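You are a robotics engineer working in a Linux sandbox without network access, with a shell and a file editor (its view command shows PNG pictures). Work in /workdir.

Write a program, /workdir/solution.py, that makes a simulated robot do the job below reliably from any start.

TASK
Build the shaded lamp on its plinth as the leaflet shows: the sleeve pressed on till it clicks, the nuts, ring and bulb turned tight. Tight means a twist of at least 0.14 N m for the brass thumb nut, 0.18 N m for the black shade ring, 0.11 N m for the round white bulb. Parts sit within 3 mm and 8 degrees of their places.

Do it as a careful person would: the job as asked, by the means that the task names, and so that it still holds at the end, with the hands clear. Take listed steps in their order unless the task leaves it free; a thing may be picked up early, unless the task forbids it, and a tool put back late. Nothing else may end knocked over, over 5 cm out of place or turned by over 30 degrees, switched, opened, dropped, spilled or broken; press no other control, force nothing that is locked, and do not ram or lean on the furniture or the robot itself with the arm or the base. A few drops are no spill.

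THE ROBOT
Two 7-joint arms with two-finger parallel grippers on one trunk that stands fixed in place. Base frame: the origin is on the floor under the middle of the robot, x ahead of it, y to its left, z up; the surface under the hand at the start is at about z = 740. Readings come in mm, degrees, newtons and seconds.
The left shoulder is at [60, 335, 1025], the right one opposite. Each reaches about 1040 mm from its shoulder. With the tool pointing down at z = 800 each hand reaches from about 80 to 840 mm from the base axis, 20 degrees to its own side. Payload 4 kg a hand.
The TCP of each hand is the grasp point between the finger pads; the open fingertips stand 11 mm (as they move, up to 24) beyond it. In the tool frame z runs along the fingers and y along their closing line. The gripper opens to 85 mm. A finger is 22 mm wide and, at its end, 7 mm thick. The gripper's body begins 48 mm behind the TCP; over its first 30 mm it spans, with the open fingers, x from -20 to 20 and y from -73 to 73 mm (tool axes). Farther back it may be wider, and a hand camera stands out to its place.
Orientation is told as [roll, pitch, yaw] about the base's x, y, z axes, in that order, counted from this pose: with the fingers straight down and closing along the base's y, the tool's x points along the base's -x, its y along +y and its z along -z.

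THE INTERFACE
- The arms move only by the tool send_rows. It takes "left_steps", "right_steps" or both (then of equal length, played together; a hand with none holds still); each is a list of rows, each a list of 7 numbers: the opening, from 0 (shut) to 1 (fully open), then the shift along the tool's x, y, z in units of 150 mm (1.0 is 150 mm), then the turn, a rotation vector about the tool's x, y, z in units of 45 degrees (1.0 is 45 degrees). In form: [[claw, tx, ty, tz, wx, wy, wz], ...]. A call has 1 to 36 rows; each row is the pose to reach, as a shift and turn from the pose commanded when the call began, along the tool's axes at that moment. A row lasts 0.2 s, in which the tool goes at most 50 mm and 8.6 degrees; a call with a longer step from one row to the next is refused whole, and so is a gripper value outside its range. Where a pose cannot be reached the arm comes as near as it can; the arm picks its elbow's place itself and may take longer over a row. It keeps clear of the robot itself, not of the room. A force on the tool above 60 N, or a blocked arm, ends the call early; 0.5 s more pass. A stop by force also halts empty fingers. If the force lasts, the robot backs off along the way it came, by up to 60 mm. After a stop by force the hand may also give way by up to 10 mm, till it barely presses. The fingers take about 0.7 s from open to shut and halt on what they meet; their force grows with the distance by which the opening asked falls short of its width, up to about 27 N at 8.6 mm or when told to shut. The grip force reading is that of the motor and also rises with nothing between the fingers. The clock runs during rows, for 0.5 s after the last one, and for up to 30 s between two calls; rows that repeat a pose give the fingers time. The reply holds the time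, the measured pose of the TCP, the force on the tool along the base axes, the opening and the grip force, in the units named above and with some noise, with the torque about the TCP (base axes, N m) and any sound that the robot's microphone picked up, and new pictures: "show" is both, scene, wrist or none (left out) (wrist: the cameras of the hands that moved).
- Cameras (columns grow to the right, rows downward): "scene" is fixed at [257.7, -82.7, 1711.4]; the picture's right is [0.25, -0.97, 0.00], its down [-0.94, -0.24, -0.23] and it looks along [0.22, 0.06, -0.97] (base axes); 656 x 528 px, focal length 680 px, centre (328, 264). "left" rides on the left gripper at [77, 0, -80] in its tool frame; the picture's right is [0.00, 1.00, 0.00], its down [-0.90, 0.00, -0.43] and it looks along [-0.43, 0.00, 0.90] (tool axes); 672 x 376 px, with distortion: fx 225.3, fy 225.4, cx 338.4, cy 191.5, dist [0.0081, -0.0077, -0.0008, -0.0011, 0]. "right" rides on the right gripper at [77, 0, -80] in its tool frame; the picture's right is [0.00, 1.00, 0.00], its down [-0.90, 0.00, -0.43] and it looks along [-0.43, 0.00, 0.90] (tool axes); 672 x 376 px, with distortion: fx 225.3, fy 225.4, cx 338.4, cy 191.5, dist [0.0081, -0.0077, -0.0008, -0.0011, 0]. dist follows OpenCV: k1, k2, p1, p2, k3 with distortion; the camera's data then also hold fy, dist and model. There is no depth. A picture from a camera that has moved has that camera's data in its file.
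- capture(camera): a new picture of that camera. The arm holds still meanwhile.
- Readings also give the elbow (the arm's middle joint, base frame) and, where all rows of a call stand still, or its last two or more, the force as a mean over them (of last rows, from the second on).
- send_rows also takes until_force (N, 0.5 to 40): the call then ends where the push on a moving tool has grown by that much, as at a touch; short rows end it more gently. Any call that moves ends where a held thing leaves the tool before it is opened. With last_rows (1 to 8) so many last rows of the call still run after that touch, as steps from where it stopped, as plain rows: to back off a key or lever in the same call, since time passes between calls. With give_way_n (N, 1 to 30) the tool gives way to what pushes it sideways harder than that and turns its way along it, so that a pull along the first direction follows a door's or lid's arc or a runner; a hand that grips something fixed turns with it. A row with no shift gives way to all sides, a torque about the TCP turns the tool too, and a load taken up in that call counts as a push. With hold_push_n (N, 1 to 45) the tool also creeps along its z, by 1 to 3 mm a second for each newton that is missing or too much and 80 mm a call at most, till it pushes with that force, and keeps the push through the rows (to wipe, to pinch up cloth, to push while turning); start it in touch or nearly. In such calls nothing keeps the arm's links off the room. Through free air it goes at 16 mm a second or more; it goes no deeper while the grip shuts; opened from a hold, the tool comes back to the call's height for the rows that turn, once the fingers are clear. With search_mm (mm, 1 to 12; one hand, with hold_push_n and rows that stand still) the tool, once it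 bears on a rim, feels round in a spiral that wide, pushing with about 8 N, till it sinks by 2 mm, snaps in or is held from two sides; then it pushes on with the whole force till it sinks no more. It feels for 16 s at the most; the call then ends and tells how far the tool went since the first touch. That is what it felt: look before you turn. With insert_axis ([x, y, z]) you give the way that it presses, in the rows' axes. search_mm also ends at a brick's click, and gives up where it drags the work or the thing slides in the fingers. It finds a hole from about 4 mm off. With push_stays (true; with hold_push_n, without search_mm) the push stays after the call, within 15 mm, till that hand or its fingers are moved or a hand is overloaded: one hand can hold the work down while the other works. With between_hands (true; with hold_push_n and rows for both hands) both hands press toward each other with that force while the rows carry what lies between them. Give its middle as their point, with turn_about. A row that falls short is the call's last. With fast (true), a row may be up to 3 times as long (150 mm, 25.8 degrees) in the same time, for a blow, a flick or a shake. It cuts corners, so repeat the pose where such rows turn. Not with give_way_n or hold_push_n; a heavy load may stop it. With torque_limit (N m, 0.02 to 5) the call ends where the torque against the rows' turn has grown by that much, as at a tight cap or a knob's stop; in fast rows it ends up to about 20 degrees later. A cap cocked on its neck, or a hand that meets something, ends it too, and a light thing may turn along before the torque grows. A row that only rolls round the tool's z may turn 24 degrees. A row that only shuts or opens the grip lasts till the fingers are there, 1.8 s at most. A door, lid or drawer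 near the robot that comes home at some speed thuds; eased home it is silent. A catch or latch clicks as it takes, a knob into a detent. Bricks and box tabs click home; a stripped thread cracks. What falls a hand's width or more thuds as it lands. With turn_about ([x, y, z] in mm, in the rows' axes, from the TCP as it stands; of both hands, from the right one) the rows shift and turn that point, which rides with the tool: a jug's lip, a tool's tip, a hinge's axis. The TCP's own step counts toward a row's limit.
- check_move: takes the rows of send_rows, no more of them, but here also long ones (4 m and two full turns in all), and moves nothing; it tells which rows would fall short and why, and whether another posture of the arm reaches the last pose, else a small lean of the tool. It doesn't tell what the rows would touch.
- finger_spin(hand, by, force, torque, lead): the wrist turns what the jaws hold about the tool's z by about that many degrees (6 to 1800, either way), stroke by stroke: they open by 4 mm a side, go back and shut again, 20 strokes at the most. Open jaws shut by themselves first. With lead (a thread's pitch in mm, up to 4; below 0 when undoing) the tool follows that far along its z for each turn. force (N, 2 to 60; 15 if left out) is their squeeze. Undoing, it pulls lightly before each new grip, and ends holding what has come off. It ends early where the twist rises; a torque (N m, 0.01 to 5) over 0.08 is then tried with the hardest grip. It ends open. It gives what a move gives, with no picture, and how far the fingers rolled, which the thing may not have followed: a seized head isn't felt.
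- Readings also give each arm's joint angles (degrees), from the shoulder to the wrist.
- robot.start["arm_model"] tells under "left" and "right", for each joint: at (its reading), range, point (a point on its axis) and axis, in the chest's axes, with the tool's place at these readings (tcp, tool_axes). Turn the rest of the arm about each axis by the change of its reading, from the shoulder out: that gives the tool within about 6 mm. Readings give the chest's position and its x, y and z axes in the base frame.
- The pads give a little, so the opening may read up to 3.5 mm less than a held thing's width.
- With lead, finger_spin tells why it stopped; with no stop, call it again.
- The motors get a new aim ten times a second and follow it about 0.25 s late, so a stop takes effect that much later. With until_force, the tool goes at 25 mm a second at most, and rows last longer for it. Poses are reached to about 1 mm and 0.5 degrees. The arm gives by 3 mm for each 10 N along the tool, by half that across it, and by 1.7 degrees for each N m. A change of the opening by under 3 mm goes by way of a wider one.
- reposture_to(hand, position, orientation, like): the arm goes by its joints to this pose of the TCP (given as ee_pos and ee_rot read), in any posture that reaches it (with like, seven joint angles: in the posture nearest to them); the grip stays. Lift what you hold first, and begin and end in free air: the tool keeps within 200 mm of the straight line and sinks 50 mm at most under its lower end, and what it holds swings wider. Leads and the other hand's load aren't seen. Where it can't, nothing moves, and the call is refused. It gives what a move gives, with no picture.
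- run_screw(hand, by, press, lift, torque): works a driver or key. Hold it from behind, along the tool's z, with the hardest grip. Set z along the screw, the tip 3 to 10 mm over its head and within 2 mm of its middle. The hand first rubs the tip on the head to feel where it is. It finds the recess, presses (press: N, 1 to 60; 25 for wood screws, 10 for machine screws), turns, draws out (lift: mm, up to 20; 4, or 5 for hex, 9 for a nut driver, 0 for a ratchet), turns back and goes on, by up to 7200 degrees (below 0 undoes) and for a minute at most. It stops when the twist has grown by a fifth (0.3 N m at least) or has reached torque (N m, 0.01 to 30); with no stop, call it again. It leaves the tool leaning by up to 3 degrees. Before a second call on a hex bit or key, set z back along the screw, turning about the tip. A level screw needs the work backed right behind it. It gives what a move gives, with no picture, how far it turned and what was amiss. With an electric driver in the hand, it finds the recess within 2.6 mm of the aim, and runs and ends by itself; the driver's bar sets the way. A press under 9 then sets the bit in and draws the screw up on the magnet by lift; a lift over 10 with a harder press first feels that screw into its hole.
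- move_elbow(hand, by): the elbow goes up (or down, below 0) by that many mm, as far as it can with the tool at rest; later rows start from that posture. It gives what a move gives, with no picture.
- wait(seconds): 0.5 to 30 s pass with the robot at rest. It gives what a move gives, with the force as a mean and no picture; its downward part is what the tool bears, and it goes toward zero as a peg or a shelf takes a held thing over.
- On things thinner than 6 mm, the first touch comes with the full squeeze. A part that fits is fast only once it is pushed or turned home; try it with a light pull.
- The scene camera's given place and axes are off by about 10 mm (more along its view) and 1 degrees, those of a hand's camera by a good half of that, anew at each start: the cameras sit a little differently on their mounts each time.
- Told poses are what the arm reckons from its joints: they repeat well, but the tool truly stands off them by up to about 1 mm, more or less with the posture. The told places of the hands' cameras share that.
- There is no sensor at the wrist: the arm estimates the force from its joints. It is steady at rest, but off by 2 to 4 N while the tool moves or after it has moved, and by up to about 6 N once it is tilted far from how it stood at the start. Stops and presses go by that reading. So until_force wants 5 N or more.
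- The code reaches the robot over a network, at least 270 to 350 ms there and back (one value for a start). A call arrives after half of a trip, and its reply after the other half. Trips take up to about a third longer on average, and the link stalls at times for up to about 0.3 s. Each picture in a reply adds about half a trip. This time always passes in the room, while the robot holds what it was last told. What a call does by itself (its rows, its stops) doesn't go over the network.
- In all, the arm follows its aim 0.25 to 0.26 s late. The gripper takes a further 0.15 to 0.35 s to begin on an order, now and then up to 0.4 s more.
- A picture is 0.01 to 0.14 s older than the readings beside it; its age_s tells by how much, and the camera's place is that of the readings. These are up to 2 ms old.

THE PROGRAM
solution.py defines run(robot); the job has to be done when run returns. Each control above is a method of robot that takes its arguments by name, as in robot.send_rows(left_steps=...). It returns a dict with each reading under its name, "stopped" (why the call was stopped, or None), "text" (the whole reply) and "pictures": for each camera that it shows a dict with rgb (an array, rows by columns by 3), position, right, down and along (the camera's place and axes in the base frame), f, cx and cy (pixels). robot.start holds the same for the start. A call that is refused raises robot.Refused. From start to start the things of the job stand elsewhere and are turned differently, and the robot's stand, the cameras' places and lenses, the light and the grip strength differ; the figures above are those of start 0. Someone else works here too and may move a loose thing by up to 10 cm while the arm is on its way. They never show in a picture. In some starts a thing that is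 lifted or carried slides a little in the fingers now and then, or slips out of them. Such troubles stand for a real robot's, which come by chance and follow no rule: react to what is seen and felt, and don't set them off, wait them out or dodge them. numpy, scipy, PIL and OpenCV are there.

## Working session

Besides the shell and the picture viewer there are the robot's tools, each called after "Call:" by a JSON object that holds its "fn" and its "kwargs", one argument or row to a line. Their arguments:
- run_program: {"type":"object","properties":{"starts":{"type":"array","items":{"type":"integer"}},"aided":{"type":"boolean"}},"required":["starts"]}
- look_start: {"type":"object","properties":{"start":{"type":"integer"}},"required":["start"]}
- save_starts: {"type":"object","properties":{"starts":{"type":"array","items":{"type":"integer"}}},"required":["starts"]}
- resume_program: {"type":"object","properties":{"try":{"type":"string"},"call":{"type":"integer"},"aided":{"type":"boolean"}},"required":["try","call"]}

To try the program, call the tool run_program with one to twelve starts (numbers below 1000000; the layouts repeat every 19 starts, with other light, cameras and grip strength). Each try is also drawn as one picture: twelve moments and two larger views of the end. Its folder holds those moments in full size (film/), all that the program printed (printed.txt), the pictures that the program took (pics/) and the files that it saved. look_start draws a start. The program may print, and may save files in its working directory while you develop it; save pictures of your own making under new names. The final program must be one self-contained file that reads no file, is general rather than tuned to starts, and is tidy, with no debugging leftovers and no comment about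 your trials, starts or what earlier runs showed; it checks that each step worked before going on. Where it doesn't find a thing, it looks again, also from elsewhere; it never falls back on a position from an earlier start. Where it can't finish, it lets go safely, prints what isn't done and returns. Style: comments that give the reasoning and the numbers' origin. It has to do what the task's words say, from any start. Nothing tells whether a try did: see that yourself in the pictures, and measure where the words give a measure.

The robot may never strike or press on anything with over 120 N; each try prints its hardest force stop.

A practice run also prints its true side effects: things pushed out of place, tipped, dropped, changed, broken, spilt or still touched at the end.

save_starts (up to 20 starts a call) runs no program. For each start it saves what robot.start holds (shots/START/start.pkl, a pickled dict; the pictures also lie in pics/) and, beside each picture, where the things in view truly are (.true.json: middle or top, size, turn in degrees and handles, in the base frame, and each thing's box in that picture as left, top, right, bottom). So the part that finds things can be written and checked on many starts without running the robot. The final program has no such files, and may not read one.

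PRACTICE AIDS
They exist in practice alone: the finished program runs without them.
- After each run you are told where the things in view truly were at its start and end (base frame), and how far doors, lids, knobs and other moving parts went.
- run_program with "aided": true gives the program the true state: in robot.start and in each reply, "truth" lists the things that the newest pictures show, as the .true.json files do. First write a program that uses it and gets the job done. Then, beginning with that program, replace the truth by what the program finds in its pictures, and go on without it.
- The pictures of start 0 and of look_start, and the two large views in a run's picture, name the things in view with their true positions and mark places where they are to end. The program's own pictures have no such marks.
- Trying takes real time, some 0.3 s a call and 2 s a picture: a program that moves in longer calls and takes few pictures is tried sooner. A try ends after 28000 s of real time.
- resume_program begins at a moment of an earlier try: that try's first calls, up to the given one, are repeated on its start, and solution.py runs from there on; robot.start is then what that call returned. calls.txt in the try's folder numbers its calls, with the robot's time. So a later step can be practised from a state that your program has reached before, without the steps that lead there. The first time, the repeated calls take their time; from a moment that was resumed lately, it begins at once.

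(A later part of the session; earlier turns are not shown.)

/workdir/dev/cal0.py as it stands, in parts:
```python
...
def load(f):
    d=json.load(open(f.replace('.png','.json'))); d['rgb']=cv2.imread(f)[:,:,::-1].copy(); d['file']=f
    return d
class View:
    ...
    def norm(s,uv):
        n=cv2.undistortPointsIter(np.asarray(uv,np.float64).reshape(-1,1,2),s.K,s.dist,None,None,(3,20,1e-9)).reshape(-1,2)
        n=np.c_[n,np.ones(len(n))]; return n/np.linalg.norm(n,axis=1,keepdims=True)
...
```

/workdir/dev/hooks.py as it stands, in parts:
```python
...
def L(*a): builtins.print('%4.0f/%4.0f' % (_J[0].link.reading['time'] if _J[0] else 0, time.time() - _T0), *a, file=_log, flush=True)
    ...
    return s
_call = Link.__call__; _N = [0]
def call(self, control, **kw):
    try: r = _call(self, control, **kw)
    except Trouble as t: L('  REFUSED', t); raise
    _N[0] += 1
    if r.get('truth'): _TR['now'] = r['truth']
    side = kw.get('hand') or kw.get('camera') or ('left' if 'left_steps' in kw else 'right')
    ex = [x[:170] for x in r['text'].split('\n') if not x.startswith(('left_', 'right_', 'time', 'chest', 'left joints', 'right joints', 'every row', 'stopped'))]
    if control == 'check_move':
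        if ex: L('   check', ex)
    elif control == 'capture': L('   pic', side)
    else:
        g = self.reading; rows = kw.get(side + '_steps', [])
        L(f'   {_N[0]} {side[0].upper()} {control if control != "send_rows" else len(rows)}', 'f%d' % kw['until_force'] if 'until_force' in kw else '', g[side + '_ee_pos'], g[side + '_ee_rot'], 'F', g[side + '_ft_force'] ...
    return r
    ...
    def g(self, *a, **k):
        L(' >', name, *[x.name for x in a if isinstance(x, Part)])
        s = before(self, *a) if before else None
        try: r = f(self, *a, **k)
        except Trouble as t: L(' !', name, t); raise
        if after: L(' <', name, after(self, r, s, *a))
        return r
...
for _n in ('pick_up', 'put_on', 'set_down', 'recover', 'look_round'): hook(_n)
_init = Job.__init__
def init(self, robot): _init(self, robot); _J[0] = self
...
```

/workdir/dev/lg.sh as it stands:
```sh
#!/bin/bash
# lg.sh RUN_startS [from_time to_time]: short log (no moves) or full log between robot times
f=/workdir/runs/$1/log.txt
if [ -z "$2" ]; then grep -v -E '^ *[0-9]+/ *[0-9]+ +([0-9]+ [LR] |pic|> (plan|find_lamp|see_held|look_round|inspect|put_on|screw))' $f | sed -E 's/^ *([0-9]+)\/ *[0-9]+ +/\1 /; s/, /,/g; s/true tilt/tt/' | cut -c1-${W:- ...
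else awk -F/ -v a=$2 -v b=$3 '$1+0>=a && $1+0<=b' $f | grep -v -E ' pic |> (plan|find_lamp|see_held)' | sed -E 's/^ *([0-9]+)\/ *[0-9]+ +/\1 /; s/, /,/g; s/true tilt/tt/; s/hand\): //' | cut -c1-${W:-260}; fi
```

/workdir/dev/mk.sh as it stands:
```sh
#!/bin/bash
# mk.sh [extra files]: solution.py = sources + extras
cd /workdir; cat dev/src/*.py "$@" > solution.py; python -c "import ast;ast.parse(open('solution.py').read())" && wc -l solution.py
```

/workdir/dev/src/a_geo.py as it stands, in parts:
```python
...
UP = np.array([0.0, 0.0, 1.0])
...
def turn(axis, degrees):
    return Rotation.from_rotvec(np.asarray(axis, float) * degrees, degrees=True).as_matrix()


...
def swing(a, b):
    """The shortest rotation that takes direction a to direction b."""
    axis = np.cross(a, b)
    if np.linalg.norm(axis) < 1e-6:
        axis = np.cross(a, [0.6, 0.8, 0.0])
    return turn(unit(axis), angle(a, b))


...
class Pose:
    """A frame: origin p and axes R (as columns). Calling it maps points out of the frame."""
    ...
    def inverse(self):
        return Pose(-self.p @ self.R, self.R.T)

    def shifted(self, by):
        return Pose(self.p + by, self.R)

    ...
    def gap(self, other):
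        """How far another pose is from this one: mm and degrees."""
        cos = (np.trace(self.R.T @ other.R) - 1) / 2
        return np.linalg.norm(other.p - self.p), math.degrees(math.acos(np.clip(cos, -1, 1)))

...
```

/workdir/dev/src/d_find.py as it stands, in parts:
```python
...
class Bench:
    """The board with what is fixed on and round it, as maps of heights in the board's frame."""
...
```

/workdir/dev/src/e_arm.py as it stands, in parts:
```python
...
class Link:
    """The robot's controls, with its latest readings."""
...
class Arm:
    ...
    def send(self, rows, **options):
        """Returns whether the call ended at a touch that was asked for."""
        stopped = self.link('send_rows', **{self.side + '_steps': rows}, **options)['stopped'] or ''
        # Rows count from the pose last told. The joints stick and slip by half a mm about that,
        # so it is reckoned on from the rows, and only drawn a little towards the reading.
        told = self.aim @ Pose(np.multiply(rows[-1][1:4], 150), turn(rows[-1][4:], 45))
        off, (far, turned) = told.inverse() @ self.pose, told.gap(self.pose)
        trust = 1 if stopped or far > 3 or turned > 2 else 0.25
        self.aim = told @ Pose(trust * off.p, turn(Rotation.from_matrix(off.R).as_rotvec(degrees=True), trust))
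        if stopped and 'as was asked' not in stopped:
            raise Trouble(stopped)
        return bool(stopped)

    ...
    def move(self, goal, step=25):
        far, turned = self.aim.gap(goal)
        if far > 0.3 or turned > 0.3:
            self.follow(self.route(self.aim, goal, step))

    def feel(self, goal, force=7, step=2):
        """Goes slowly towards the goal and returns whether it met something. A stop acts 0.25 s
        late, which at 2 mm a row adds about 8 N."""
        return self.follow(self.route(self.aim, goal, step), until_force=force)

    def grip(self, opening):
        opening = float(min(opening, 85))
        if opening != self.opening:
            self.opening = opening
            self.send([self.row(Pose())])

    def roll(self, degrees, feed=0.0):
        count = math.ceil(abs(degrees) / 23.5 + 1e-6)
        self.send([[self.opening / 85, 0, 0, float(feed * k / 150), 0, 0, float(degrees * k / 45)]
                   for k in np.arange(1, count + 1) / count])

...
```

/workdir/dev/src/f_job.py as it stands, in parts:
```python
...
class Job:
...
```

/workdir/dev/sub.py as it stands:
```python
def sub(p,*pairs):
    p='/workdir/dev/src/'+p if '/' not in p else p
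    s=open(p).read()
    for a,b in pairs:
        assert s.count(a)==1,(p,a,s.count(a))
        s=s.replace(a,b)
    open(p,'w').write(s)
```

```bash
cd /workdir && for d in 010_start90 011_start33; do echo == $d; cut -c1-200 runs/$d/log.txt | grep -v truth | tail -32; done; echo; grep -v truth runs/009_start14/log.txt | grep -n -E "t(25[0-9]|2[6-9][0-9]|3[0-9][0-9])/" | cut -c1-190 | grep -E "turn|spin|snap|pop" | head -20
```

```text
== 010_start90
regrip t153/318 [575.0, -39.7, 836.3] [0.1, -0.1, 90.0] F [0.4, 0.3, 0.5] Tz -0.12 w 38.9 ff 30.0 j7 32.9  
up 0 [574.8, -40.0, 836.7] F [-0.1, 0.4, 0.9] T [-0.24, -0.33, -0.08] []
up 1 [574.9, -40.0, 837.5] F [0.1, 0.3, 0.4] T [-0.25, -0.34, -0.09] []
up 2 [575.2, -39.9, 839.1] F [-0.9, 0.9, -0.9] T [-0.43, -0.35, -0.19] []
up 3 [574.8, -39.8, 839.9] F [-1.5, 2.0, -0.6] T [-0.46, -0.47, -0.14] []
up 4 [575.0, -40.0, 840.8] F [-1.7, 0.6, -1.3] T [-0.19, -0.5, -0.11] []
up 5 [575.0, -40.0, 841.8] F [-0.5, 0.3, -1.0] T [-0.16, -0.29, -0.12] []
up 6 [575.0, -39.8, 842.7] F [-0.5, 0.4, -1.2] T [-0.19, -0.31, -0.14] []
up 7 [574.8, -40.1, 843.6] F [-1.5, 0.9, -0.8] T [-0.31, -0.43, -0.04] []
up 8 [574.7, -40.0, 844.5] F [-1.3, 1.3, 0.2] T [-0.43, -0.44, 0.0] []
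up 9 [574.6, -40.1, 845.7] F [-0.4, 1.5, 0.4] T [-0.44, -0.22, -0.05] []
up 10 [574.6, -39.9, 846.9] F [-0.7, 2.6, -1.7] T [-0.69, -0.32, -0.02] []
up 11 [574.8, -40.1, 847.6] F [-1.1, 2.7, -2.3] T [-0.65, -0.37, -0.01] []
regrip t179/376 [575.1, -40.6, 835.8] [-0.4, 0.2, 90.0] F [0.6, -1.9, 3.3] Tz 0.11 w 38.9 ff 29.8 j7 32.7  
tilt 0 [575.3, -40.5, 835.9] F [-0.4, -1.9, 3.9] T [-0.22, -0.44, 0.16] []
tilt 1 [575.7, -40.4, 836.1] F [-0.5, -2.0, 3.2] T [-0.08, -0.39, 0.11] []
tilt 2 [576.0, -40.3, 836.2] F [1.1, -2.1, 3.7] T [-0.18, -0.41, 0.03] []
tilt 3 [576.7, -40.4, 836.5] F [1.0, -2.3, 4.2] T [-0.23, -0.61, 0.01] []
tilt 4 [577.2, -40.3, 836.7] F [2.3, -0.9, 2.4] T [-0.25, -0.46, -0.01] []
tilt 5 [577.3, -40.3, 836.9] F [3.9, -1.3, 1.1] T [-0.26, -0.39, -0.01] []
tilt 6 [577.5, -40.3, 837.0] F [3.0, -1.6, 2.0] T [-0.29, -0.59, 0.02] []
tilt 7 [577.6, -40.4, 837.1] F [2.5, -2.5, 2.3] T [-0.12, -0.55, 0.09] []
regrip t199/435 [575.2, -40.6, 836.3] [0.3, -0.2, 89.9] F [-1.4, 0.6, 0.4] Tz 0.01 w 38.9 ff 29.7 j7 33.5  
down 0 [575.3, -40.6, 836.3] F [-1.7, 0.6, 2.6] T [-0.45, -0.35, 0.0] []
down 1 [575.3, -40.6, 836.3] F [-2.4, 1.1, 5.7] T [-0.36, -0.27, 0.02] []
down 2 [575.3, -40.7, 836.3] F [-3.0, 1.2, 7.4] T [-0.3, -0.3, 0.02] []
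down 3 [575.4, -40.7, 836.3] F [-4.0, 2.5, 9.9] T [-0.34, -0.29, 0.04] []
down 4 [575.4, -40.8, 836.2] F [-3.9, 2.6, 11.0] T [-0.31, -0.19, 0.01] []
down 5 [575.5, -40.9, 836.2] F [-4.6, 3.5, 13.4] T [-0.33, -0.15, -0.02] []
down 6 [575.6, -40.9, 836.2] F [-5.0, 3.9, 14.6] T [-0.31, -0.12, 0.0] []
down 7 [575.7, -41.0, 836.2] F [-4.9, 3.3, 17.0] T [-0.35, -0.07, 0.05] []
regrip t218/485 [575.3, -39.2, 833.5] [0.3, 0.0, 90.4] F [0.8, 1.4, 0.4] Tz 0.18 w 38.9 ff 29.6 j7 33.2  
== 011_start33
start [574.9, -41.6, 858.9] F [-0.3, 1.7, -2.4] T [-0.3, -0.1, 0.11] []
pre [574.3, -41.2, 846.4] F [-0.1, 1.9, 0.2] T [-0.25, -0.09, 0.17] []
0 [574.4, -41.3, 846.7] F [-0.5, 1.6, 0.3] T [-0.25, -0.15, 0.16] []
1 [574.2, -41.1, 845.5] F [-1.5, 0.9, 0.4] T [-0.1, -0.26, 0.11] []
2 [574.4, -41.1, 844.4] F [-1.6, 1.0, 0.6] T [-0.17, -0.29, 0.14] []
3 [574.4, -41.1, 844.4] F [-1.5, 1.1, 0.5] T [-0.19, -0.27, 0.14] []
4 [574.3, -41.0, 843.3] F [-2.1, 1.2, 0.0] T [-0.16, -0.37, 0.1] []
5 [573.9, -41.2, 842.1] F [-0.2, 1.0, -0.3] T [-0.13, -0.01, 0.14] []
6 [574.0, -41.2, 842.2] F [-0.5, 1.5, 0.0] T [-0.2, -0.02, 0.15] []
7 [574.5, -40.8, 841.0] F [0.4, 1.9, -1.1] T [-0.27, -0.01, 0.09] []
8 [575.0, -40.7, 840.6] F [-1.5, 2.6, -1.3] T [-0.3, -0.27, 0.1] []
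9 [575.0, -40.6, 839.2] F [-1.7, 3.4, -2.5] T [-0.31, -0.36, 0.09] []
10 [575.0, -40.6, 839.2] F [-1.6, 3.4, -3.3] T [-0.32, -0.31, 0.1] []
11 [574.9, -40.7, 839.1] F [-0.1, 4.5, 0.4] T [-0.26, -0.21, 0.12] []
12 [574.9, -40.7, 839.1] F [0.1, 4.4, -0.1] T [-0.25, -0.13, 0.12] []
13 [574.9, -40.6, 839.1] F [-1.2, 2.7, 2.3] T [-0.24, -0.2, 0.09] []
14 [574.9, -40.6, 839.1] F [-1.9, 2.8, 4.3] T [-0.32, -0.21, 0.13] []
15 [575.0, -40.6, 839.1] F [-1.8, 2.7, 4.7] T [-0.31, -0.2, 0.12] []
0 [575.0, -40.7, 839.1] F [-1.3, 2.6, 3.4] T [-0.25, -0.22, 0.15] []
1 [575.0, -40.7, 839.1] F [-1.3, 2.7, 1.8] T [-0.25, -0.36, 0.13] []
2 [575.0, -40.6, 839.2] F [-1.7, 2.7, -3.0] T [-0.28, -0.39, 0.09] []
3 [574.5, -41.4, 841.3] F [-1.7, 2.3, -2.2] T [-0.37, -0.19, 0.09] []
4 [574.5, -41.7, 843.5] F [-1.3, 2.2, -1.2] T [-0.39, -0.08, 0.07] []
5 [574.6, -41.5, 844.3] F [-0.6, 2.5, -1.8] T [-0.46, 0.06, 0.07] []
6 [574.6, -41.5, 846.4] F [-1.4, 2.2, -0.6] T [-0.34, -0.19, 0.06] []
7 [574.5, -41.6, 847.3] F [-1.0, 1.1, -1.1] T [-0.19, -0.14, 0.08] []
8 [574.5, -41.5, 849.0] F [-1.3, 1.1, 0.1] T [-0.16, -0.09, -0.08] []
9 [575.0, -40.5, 850.8] F [-1.6, 1.2, -0.7] T [-0.27, -0.27, -0.01] []
10 [574.8, -40.8, 851.9] F [-1.3, 1.2, -0.9] T [-0.27, -0.2, 0.0] []
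11 [574.8, -40.6, 853.8] F [-1.8, 2.1, -1.6] T [-0.35, -0.24, -0.08] []

28:turn t271/581 [574.9, -40.0, 839.4] [0.2, 0.0, 50.3] F [-0.2, 0.8, 1.0] Tz -0.13 w 56.2 ff 19.1 j7 -125.0  ['heard: pop']
30:turn t288/628 [574.6, -39.5, 838.4] [0.0, -0.2, 50.2] F [1.3, 1.1, 3.6] Tz -0.12 w 54.4 ff 19.4 j7 -122.7  
32:turn t305/677 [574.5, -39.2, 837.3] [-0.3, -0.2, 50.5] F [-2.1, -0.9, 3.5] Tz -0.22 w 55.4 ff 20.1 j7 -128.2  
34:turn t323/725 [574.4, -39.3, 836.1] [0.1, -0.1, 50.6] F [0.7, -0.2, 2.8] Tz -0.04 w 56.2 ff 19.7 j7 -127.2  
35:shut t334/745 [574.0, -40.0, 836.4] [0.1, -0.2, 11.2] F [0.9, 1.1, 1.6] Tz -0.12 w 54.4 ff 19.6 j7 131.6  ['heard: snap']
36:turn t340/763 [574.5, -40.3, 834.3] [0.0, 0.0, 51.2] F [-0.9, -2.3, 1.9] Tz -0.1 w 54.4 ff 19.7 j7 -124.6  
38:turn t357/805 [575.5, -40.2, 833.7] [0.0, -0.5, 51.3] F [2.2, -0.2, 3.1] Tz -0.09 w 55.4 ff 19.6 j7 -124.7  ['heard: pop']
40:turn t374/850 [574.7, -40.3, 833.2] [0.2, 0.2, 51.2] F [0.8, 0.2, 4.8] Tz -0.14 w 56.2 ff 19.3 j7 -127.5  
42:turn t391/898 [574.5, -40.0, 832.7] [-0.1, 0.0, 51.4] F [0.6, -0.5, 4.3] Tz -0.07 w 54.7 ff 19.7 j7 -123.2  
```

```bash
cd /workdir && grep -n -E "screw|spin|twist" runs/008_start14/log.txt | cut -c1-220 | head -20; grep -E "^ *[0-9]+/ *[0-9]+ +(29[0-9]|3[0-2][0-9]) " runs/018_start114/log.txt | head -3 | cut -c1-150; grep -n "" runs/018_start114/calls.txt | sed -n '318,326p;329,333p'; ls dev
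```

```text
27:twist[0.0, -0.24, 0.19] t98/191 [575.2, -39.6, 828.4] [0.0, 0.3, 88.6] F [1.4, 1.6, 5.7] Tz 0.19 w 38.9 ff 19.3 j7 53.0  
28:twist[0.06, -0.16, 0.45] t100/196 [575.3, -39.3, 828.4] [0.0, 0.3, 87.3] F [1.4, 0.6, 6.3] Tz 0.45 w 38.9 ff 19.0 j7 54.1  
29:twist[-0.02, -0.23, 0.5] t101/202 [575.4, -39.0, 828.4] [0.0, 0.0, 85.1] F [0.8, 1.1, 6.0] Tz 0.5 w 39.2 ff 19.8 j7 55.9  
30:twist[0.06, -0.43, 0.47] t103/206 [575.4, -39.3, 828.3] [0.0, 0.1, 83.3] F [-0.7, 0.9, 7.0] Tz 0.47 w 39.6 ff 20.2 j7 57.5  
31:twist[0.01, -0.02, 0.48] t104/211 [575.1, -39.7, 828.1] [0.0, 0.3, 81.1] F [2.2, -0.2, 7.2] Tz 0.48 w 39.6 ff 20.6 j7 59.6  
32:twist[0.09, 0.04, 0.47] t106/216 [575.1, -40.2, 828.1] [0.0, 0.4, 78.8] F [2.0, -0.5, 6.3] Tz 0.47 w 39.6 ff 19.7 j7 61.6  
33:twist[-0.09, -0.2, 0.39] t107/221 [575.1, -39.9, 828.1] [-0.1, 0.3, 76.6] F [1.0, -1.0, 6.0] Tz 0.39 w 40.0 ff 19.7 j7 63.4  
34:twist[0.0, -0.13, 0.26] t109/226 [575.1, -40.4, 828.1] [0.0, 0.0, 74.5] F [1.0, -0.3, 5.9] Tz 0.26 w 40.0 ff 19.7 j7 65.2  
35:twist[-0.05, -0.18, 0.34] t110/231 [574.9, -40.6, 828.1] [-0.1, 0.4, 72.6] F [1.3, -0.8, 6.0] Tz 0.34 w 40.0 ff 19.2 j7 66.9  
 596/ 937    291 L 1  [527.9, -88.0, 860.0] [-48.0, 1.2, 135.5] F [-0.1, 1.5, -0.2] Tz 0.09 w 2.8 21.4 j7 5.8  
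 600/ 942    292 L 15 f6 [528.1, -88.2, 831.6] [-48.2, 1.1, 135.5] F [0.1, 2.1, 2.7] Tz 0.14 w 2.8 21.7 j7 4.0  
 602/ 944    293 L 1  [528.0, -88.0, 830.3] [-47.9, 0.8, 135.5] F [-0.6, 1.2, 0.6] Tz -0.08 w 10.8 0.0 j7 4.2  
318:318 636.4 s send_rows
319:319 636.7 s capture
320:320 638.0 s send_rows
321:321 640.5 s send_rows
322:322 641.9 s send_rows
323:323 644.0 s send_rows
324:324 646.0 s send_rows
325:325 646.4 s capture
326:326 648.2 s send_rows
329:329 650.3 s capture
330:330 651.9 s send_rows
331:331 654.4 s send_rows
332:332 655.9 s send_rows
333:333 659.8 s send_rows
base.py
cal0.py
data0.py
hooks.py
lg.sh
lib.py
meas.py
mk.sh
mont.py
replay.py
src
sub.py
t1.py
t2.py
t3.py
t4.py
t5.py
tune.py
x_few.py
x_first.py
x_survey.py
```

```bash
cd /workdir && python - <<'E'
exec(open('dev/sub.py').read())
sub('e_arm.py',
("""        stopped = self.link('send_rows', **{self.side + '_steps': rows}, **options)['stopped'] or ''
        # Rows count from the pose last told. The joints stick and slip by half a mm about that,
        # so it is reckoned on from the rows, and only drawn a little towards the reading.
        told = self.aim @ Pose(np.multiply(rows[-1][1:4], 150), turn(rows[-1][4:], 45))
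        off, (far, turned) = told.inverse() @ self.pose, told.gap(self.pose)
        trust = 1 if stopped or far > 3 or turned > 2 else 0.25
""","""        reply = self.link('send_rows', **{self.side + '_steps': rows}, **options)
        stopped, last = reply['stopped'] or '', Pose(np.multiply(rows[-1][1:4], 150), turn(rows[-1][4:], 45))
        # Rows count from the pose last told. The joints stick and slip by half a mm about that,
        # and give under a load, so it is reckoned on from the rows. It is drawn a little towards
        # the reading after a move through the air, and set to it where the robot does the same.
        told = self.aim @ last
        off = told.inverse() @ self.pose
        trust = 1 if stopped or 'out of reach' in reply['text'] else 0.3 * (not options and np.linalg.norm(last.p) > 20)
"""))
sub('/workdir/dev/hooks.py',
("'j7', g[side + '_joint angles'][-1],","'j', np.round(g[side + '_joint angles']).astype(int).tolist()[_JF[0]:],"),
("_call = Link.__call__; _N = [0]","_call = Link.__call__; _N = [0]; _JF = [5]"),
("""_init = Job.__init__""","""def _state(j):
    P = lambda p: None if p is None else (p.p, p.R)
    return dict(board=P(j.bench.board), foot=j.bench.foot, things=[(P(t.pose), t.placed, t.home) for t in [j.plinth] + j.parts], arm=j.arms.index(j.arm),
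                arms=[(a.mount, a.mat, P(a.aim), a.opening) for a in j.arms], clicked=j.link.clicked, n=_N[0])
def _load(j, f):
    s = pickle.load(open(f, 'rb')); P = lambda p: None if p is None else Pose(*p); b = P(s['board']); _N[0] = s['n']
    y = np.linspace(-100, 100, 40); j.bench = Bench(b, b(np.c_[s['foot'][0] + s['foot'][1] * y + 50 * math.tan(math.radians(36)), y, 0 * y + 50]))
    for t, (p, pl, h) in zip([j.plinth] + j.parts, s['things']): t.pose, t.placed, t.home = P(p), pl, h
    for a, (m, mat, aim, o) in zip(j.arms, s['arms']): a.mount, a.mat, a.aim, a.opening = m, mat, P(aim), o
    j.arm, j.link.clicked = j.arms[s['arm']], s['clicked']
_mount = Job.mount
def mount(self, part):
    pickle.dump(_state(self), open(f'state_{_N[0]}.pkl', 'wb')); L('=== mount', part.name, 'at call', _N[0]); _mount(self, part)
Job.mount = mount
_init = Job.__init__"""))
E
cat > dev/x_exp.py <<'E'

# ---- experiment helpers
def exp_begin(robot, side):
    job = Job(robot); _JF[0] = 0; arm = job.arms[side == 'right']; job.link.clicked = True; arm.opening = round(arm.width); return job, job.link, arm
def spin(arm, **k):
    L('spin', k); r = arm.link('finger_spin', hand=arm.side, **k); arm.aim = arm.pose; arm.opening = min(arm.width, 85); return r
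def upright(arm, p): arm.move(Pose(p, swing(arm.aim.axis, -UP) @ arm.aim.R))
def j7(arm): return arm.out * arm.link.reading[arm.side + '_joint angles'][6]
def peek(arm, *keys):
    r = arm.link('capture', camera=arm.side)
    L('   truth', [(t['name'].split()[-1], t['centre'], t['yaw'], t['tilt']) for t in r['truth'] if any(k in t['name'] for k in keys or ('shade ring', 'sleeve', 'plinth'))])
def resnap(arm):
    if arm.link.clicked: return
    L('RESNAP'); p = arm.pose; arm.grip(0); arm.move(p.shifted(12 * UP), 3); arm.feel(p.shifted(-1 * UP), 10, 2)
    if not arm.link.clicked: arm.feel(p.shifted(-6 * UP), 15, 1)
    arm.grip(arm.width + 8); arm.move(p); L('clicked', arm.link.clicked)
E
cat > w/e1.py <<'E'
def _run(robot):
    job, link, arm = exp_begin(robot, 'left'); c = np.array([575.3, -40, 0])
    upright(arm, c + 840.8 * UP)
    arm.roll(-j7(arm) - 60); peek(arm)
    for force in (6, 15):
        for k in range(2):
            spin(arm, by=360, force=force, lead=2.6); peek(arm); resnap(arm)
        spin(arm, by=600, force=force, lead=2.6, torque=0.22); peek(arm); resnap(arm)
        if force == 6:
            for k in range(3):
                spin(arm, by=-330, force=15, lead=-2.6); arm.grip(63); peek(arm); resnap(arm)
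E
dev/mk.sh dev/hooks.py dev/x_exp.py w/e1.py
```

```text
1522 solution.py
```

```bash
cd /workdir && ls && wc -l dev/src/*.py && cat w/e1.py && cat dev/x_exp.py && cat dev/hooks.py
```

```text
dev
pics
runs
shots
solution.py
start0
w
  250 dev/src/a_geo.py
   50 dev/src/b_shapes.py
  219 dev/src/c_view.py
  203 dev/src/d_find.py
  158 dev/src/e_arm.py
  529 dev/src/f_job.py
 1409 total
def _run(robot):
    job, link, arm = exp_begin(robot, 'left'); c = np.array([575.3, -40, 0])
    upright(arm, c + 840.8 * UP)
    arm.roll(-j7(arm) - 60); peek(arm)
    for force in (6, 15):
        for k in range(2):
            spin(arm, by=360, force=force, lead=2.6); peek(arm); resnap(arm)
        spin(arm, by=600, force=force, lead=2.6, torque=0.22); peek(arm); resnap(arm)
        if force == 6:
            for k in range(3):
                spin(arm, by=-330, force=15, lead=-2.6); arm.grip(63); peek(arm); resnap(arm)

# ---- experiment helpers
def exp_begin(robot, side):
    job = Job(robot); _JF[0] = 0; arm = job.arms[side == 'right']; job.link.clicked = True; arm.opening = round(arm.width); return job, job.link, arm
def spin(arm, **k):
    L('spin', k); r = arm.link('finger_spin', hand=arm.side, **k); arm.aim = arm.pose; arm.opening = min(arm.width, 85); return r
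def upright(arm, p): arm.move(Pose(p, swing(arm.aim.axis, -UP) @ arm.aim.R))
def j7(arm): return arm.out * arm.link.reading[arm.side + '_joint angles'][6]
def peek(arm, *keys):
    r = arm.link('capture', camera=arm.side)
    L('   truth', [(t['name'].split()[-1], t['centre'], t['yaw'], t['tilt']) for t in r['truth'] if any(k in t['name'] for k in keys or ('shade ring', 'sleeve', 'plinth'))])
def resnap(arm):
    if arm.link.clicked: return
    L('RESNAP'); p = arm.pose; arm.grip(0); arm.move(p.shifted(12 * UP), 3); arm.feel(p.shifted(-1 * UP), 10, 2)
    if not arm.link.clicked: arm.feel(p.shifted(-6 * UP), 15, 1)
    arm.grip(arm.width + 8); arm.move(p); L('clicked', arm.link.clicked)


# ======== development hooks
import builtins, time, os, traceback, pickle, resource
_log = open('log.txt', 'w'); _T0 = time.time(); _J = [None]
def L(*a): builtins.print('%4.0f/%4.0f' % (_J[0].link.reading['time'] if _J[0] else 0, time.time() - _T0), *a, file=_log, flush=True)
def print(*a): L('##', *a); builtins.print(*[str(x)[:110] for x in a])
def r1(x): return np.round(x, 1).tolist()
_KEY = {'plinth': 'lamp plinth', 'holder': 'porcelain', 'thumb nut': 'thumb nut', 'insert': 'contact insert', 'sleeve': 'sleeve', 'shade': 'enamel', 'shade ring': 'shade ring', 'bulb': 'white bulb'}
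_TR = {}
def vs(part, pose):
    if pose is None: return 'NONE'
    c = pose(part.shape.height / 2 * UP); s = f'{r1(c)} tilt {pose.tilt:.0f}'
    T = [t for t in _TR.get('now', []) if _KEY[part.name] in t['name']]
    if T:
        t = min(T, key=lambda t: np.linalg.norm(c - t['centre'])); s += f" | err {r1(c - t['centre'])} true tilt {t['tilt']}"
    return s
_call = Link.__call__; _N = [0]; _JF = [5]
def call(self, control, **kw):
    try: r = _call(self, control, **kw)
    except Trouble as t: L('  REFUSED', t); raise
    _N[0] += 1
    if r.get('truth'): _TR['now'] = r['truth']
    side = kw.get('hand') or kw.get('camera') or ('left' if 'left_steps' in kw else 'right')
    ex = [x[:170] for x in r['text'].split('\n') if not x.startswith(('left_', 'right_', 'time', 'chest', 'left joints', 'right joints', 'every row', 'stopped'))]
    if control == 'check_move':
        if ex: L('   check', ex)
    elif control == 'capture': L('   pic', side)
    else:
        g = self.reading; rows = kw.get(side + '_steps', [])
        L(f'   {_N[0]} {side[0].upper()} {control if control != "send_rows" else len(rows)}', 'f%d' % kw['until_force'] if 'until_force' in kw else '', g[side + '_ee_pos'], g[side + '_ee_rot'], 'F', g[side + '_ft_force'], 'Tz', g[side + '_torque'][2], 'w', g[side + '_grip_width'], g[side + '_finger_force'], 'j', np.round(g[side + '_joint angles']).astype(int).tolist()[_JF[0]:], (r['stopped'] or '').split(';')[0][-60:], ex or '')
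    return r
Link.__call__ = call
_send = Arm.send
def send(self, rows, **o):
    told = self.aim @ Pose(np.multiply(rows[-1][1:4], 150), turn(rows[-1][4:], 45))
    r = _send(self, rows, **o); _E.append(self.pose.p - told.p)
    if not r and np.linalg.norm(_E[-1]) > 1.5: L('      off', r1(_E[-1]))
    return r
_E = []; Arm.send = send
_fit = fit; _F = [None]
def fit(shape, pose, views, *a, **k):
    r = _fit(shape, pose, views, *a, **k); _F[0] = r; _F.append(r); del _F[1:-6]; return r
_locate = locate
def locate(part, views, bench, others, places):
    t = time.time(); p = _locate(part, views, bench, others, places)
    L('  locate', part.name, places.shape[:2], vs(part, p), '%.1fs' % (time.time() - t)); return p
def hook(name, before=None, after=None):
    f = getattr(Job, name)
    def g(self, *a, **k):
        L(' >', name, *[x.name for x in a if isinstance(x, Part)])
        s = before(self, *a) if before else None
        try: r = f(self, *a, **k)
        except Trouble as t: L(' !', name, t); raise
        if after: L(' <', name, after(self, r, s, *a))
        return r
    setattr(Job, name, g)
hook('survey', after=lambda j, r, s: f'board {r1(j.bench.board.p)} foot {j.bench.foot.round(2)} mounts {[r1(a.mount) for a in j.arms]} plinth {r1(j.plinth.pose.p)}')
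hook('plan', after=lambda j, p, s, part: f'{p.arm.side} final {p.final} lean {angle(p.grasp.axis, -UP):.0f} grasp {r1(p.grasp.p)} open {p.opening:.0f} picktilt {angle((p.start @ p.grasp).axis, -UP):.0f} posture {r1(p.arm.posture(p.start @ p.grasp))} -> {r1(p.goal.p)} tilt {p.goal.tilt:.0f} posture {r1(p.arm.posture(p.goal @ p.grasp))}')
hook('find_lamp', before=lambda j, part, *a: j.base_of(part).pose, after=lambda j, r, s, part, *a: f'{j.base_of(part).name} moved {r1(j.base_of(part).pose.p - s.p)} {s.gap(j.base_of(part).pose)[1]:.2f}deg share {_F[0][1]:.2f} n {_F[0][2]:.0f} ' + vs(j.base_of(part), j.base_of(part).pose))
hook('see_held', before=lambda j, v: j.arm.in_hand, after=lambda j, r, s, v: f'moved {r1(j.arm.in_hand(j.arm.held.shape.middle) - s(j.arm.held.shape.middle))} {angle(s.axis, j.arm.in_hand.axis):.1f}deg shares {[round(float(f[1]), 2) for f in _F[-4:]]} ' + vs(j.arm.held, j.arm.pose @ j.arm.in_hand))
hook('inspect', after=lambda j, r, s, part: f'left {r if r is None else round(float(r), 1)} shares {[round(float(f[1]), 2) for f in _F[-3:]]} ' + vs(part, part.pose))
hook('screw', after=lambda j, r, s, *a: r)
for _n in ('pick_up', 'put_on', 'set_down', 'recover', 'look_round'): hook(_n)
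def _state(j):
    P = lambda p: None if p is None else (p.p, p.R)
    return dict(board=P(j.bench.board), foot=j.bench.foot, things=[(P(t.pose), t.placed, t.home) for t in [j.plinth] + j.parts], arm=j.arms.index(j.arm),
                arms=[(a.mount, a.mat, P(a.aim), a.opening) for a in j.arms], clicked=j.link.clicked, n=_N[0])
def _load(j, f):
    s = pickle.load(open(f, 'rb')); P = lambda p: None if p is None else Pose(*p); b = P(s['board']); _N[0] = s['n']
    y = np.linspace(-100, 100, 40); j.bench = Bench(b, b(np.c_[s['foot'][0] + s['foot'][1] * y + 50 * math.tan(math.radians(36)), y, 0 * y + 50]))
    for t, (p, pl, h) in zip([j.plinth] + j.parts, s['things']): t.pose, t.placed, t.home = P(p), pl, h
    for a, (m, mat, aim, o) in zip(j.arms, s['arms']): a.mount, a.mat, a.aim, a.opening = m, mat, P(aim), o
    j.arm, j.link.clicked = j.arms[s['arm']], s['clicked']
_mount = Job.mount
def mount(self, part):
    pickle.dump(_state(self), open(f'state_{_N[0]}.pkl', 'wb')); L('=== mount', part.name, 'at call', _N[0]); _mount(self, part)
Job.mount = mount
_init = Job.__init__
def init(self, robot): _init(self, robot); _J[0] = self
Job.__init__ = init
_run = run
def run(robot):
    try: _run(robot)
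    except Exception: L(traceback.format_exc()); builtins.print(traceback.format_exc()[-600:])
    L('aim error median', np.median(np.abs(_E), 0).round(2))
```

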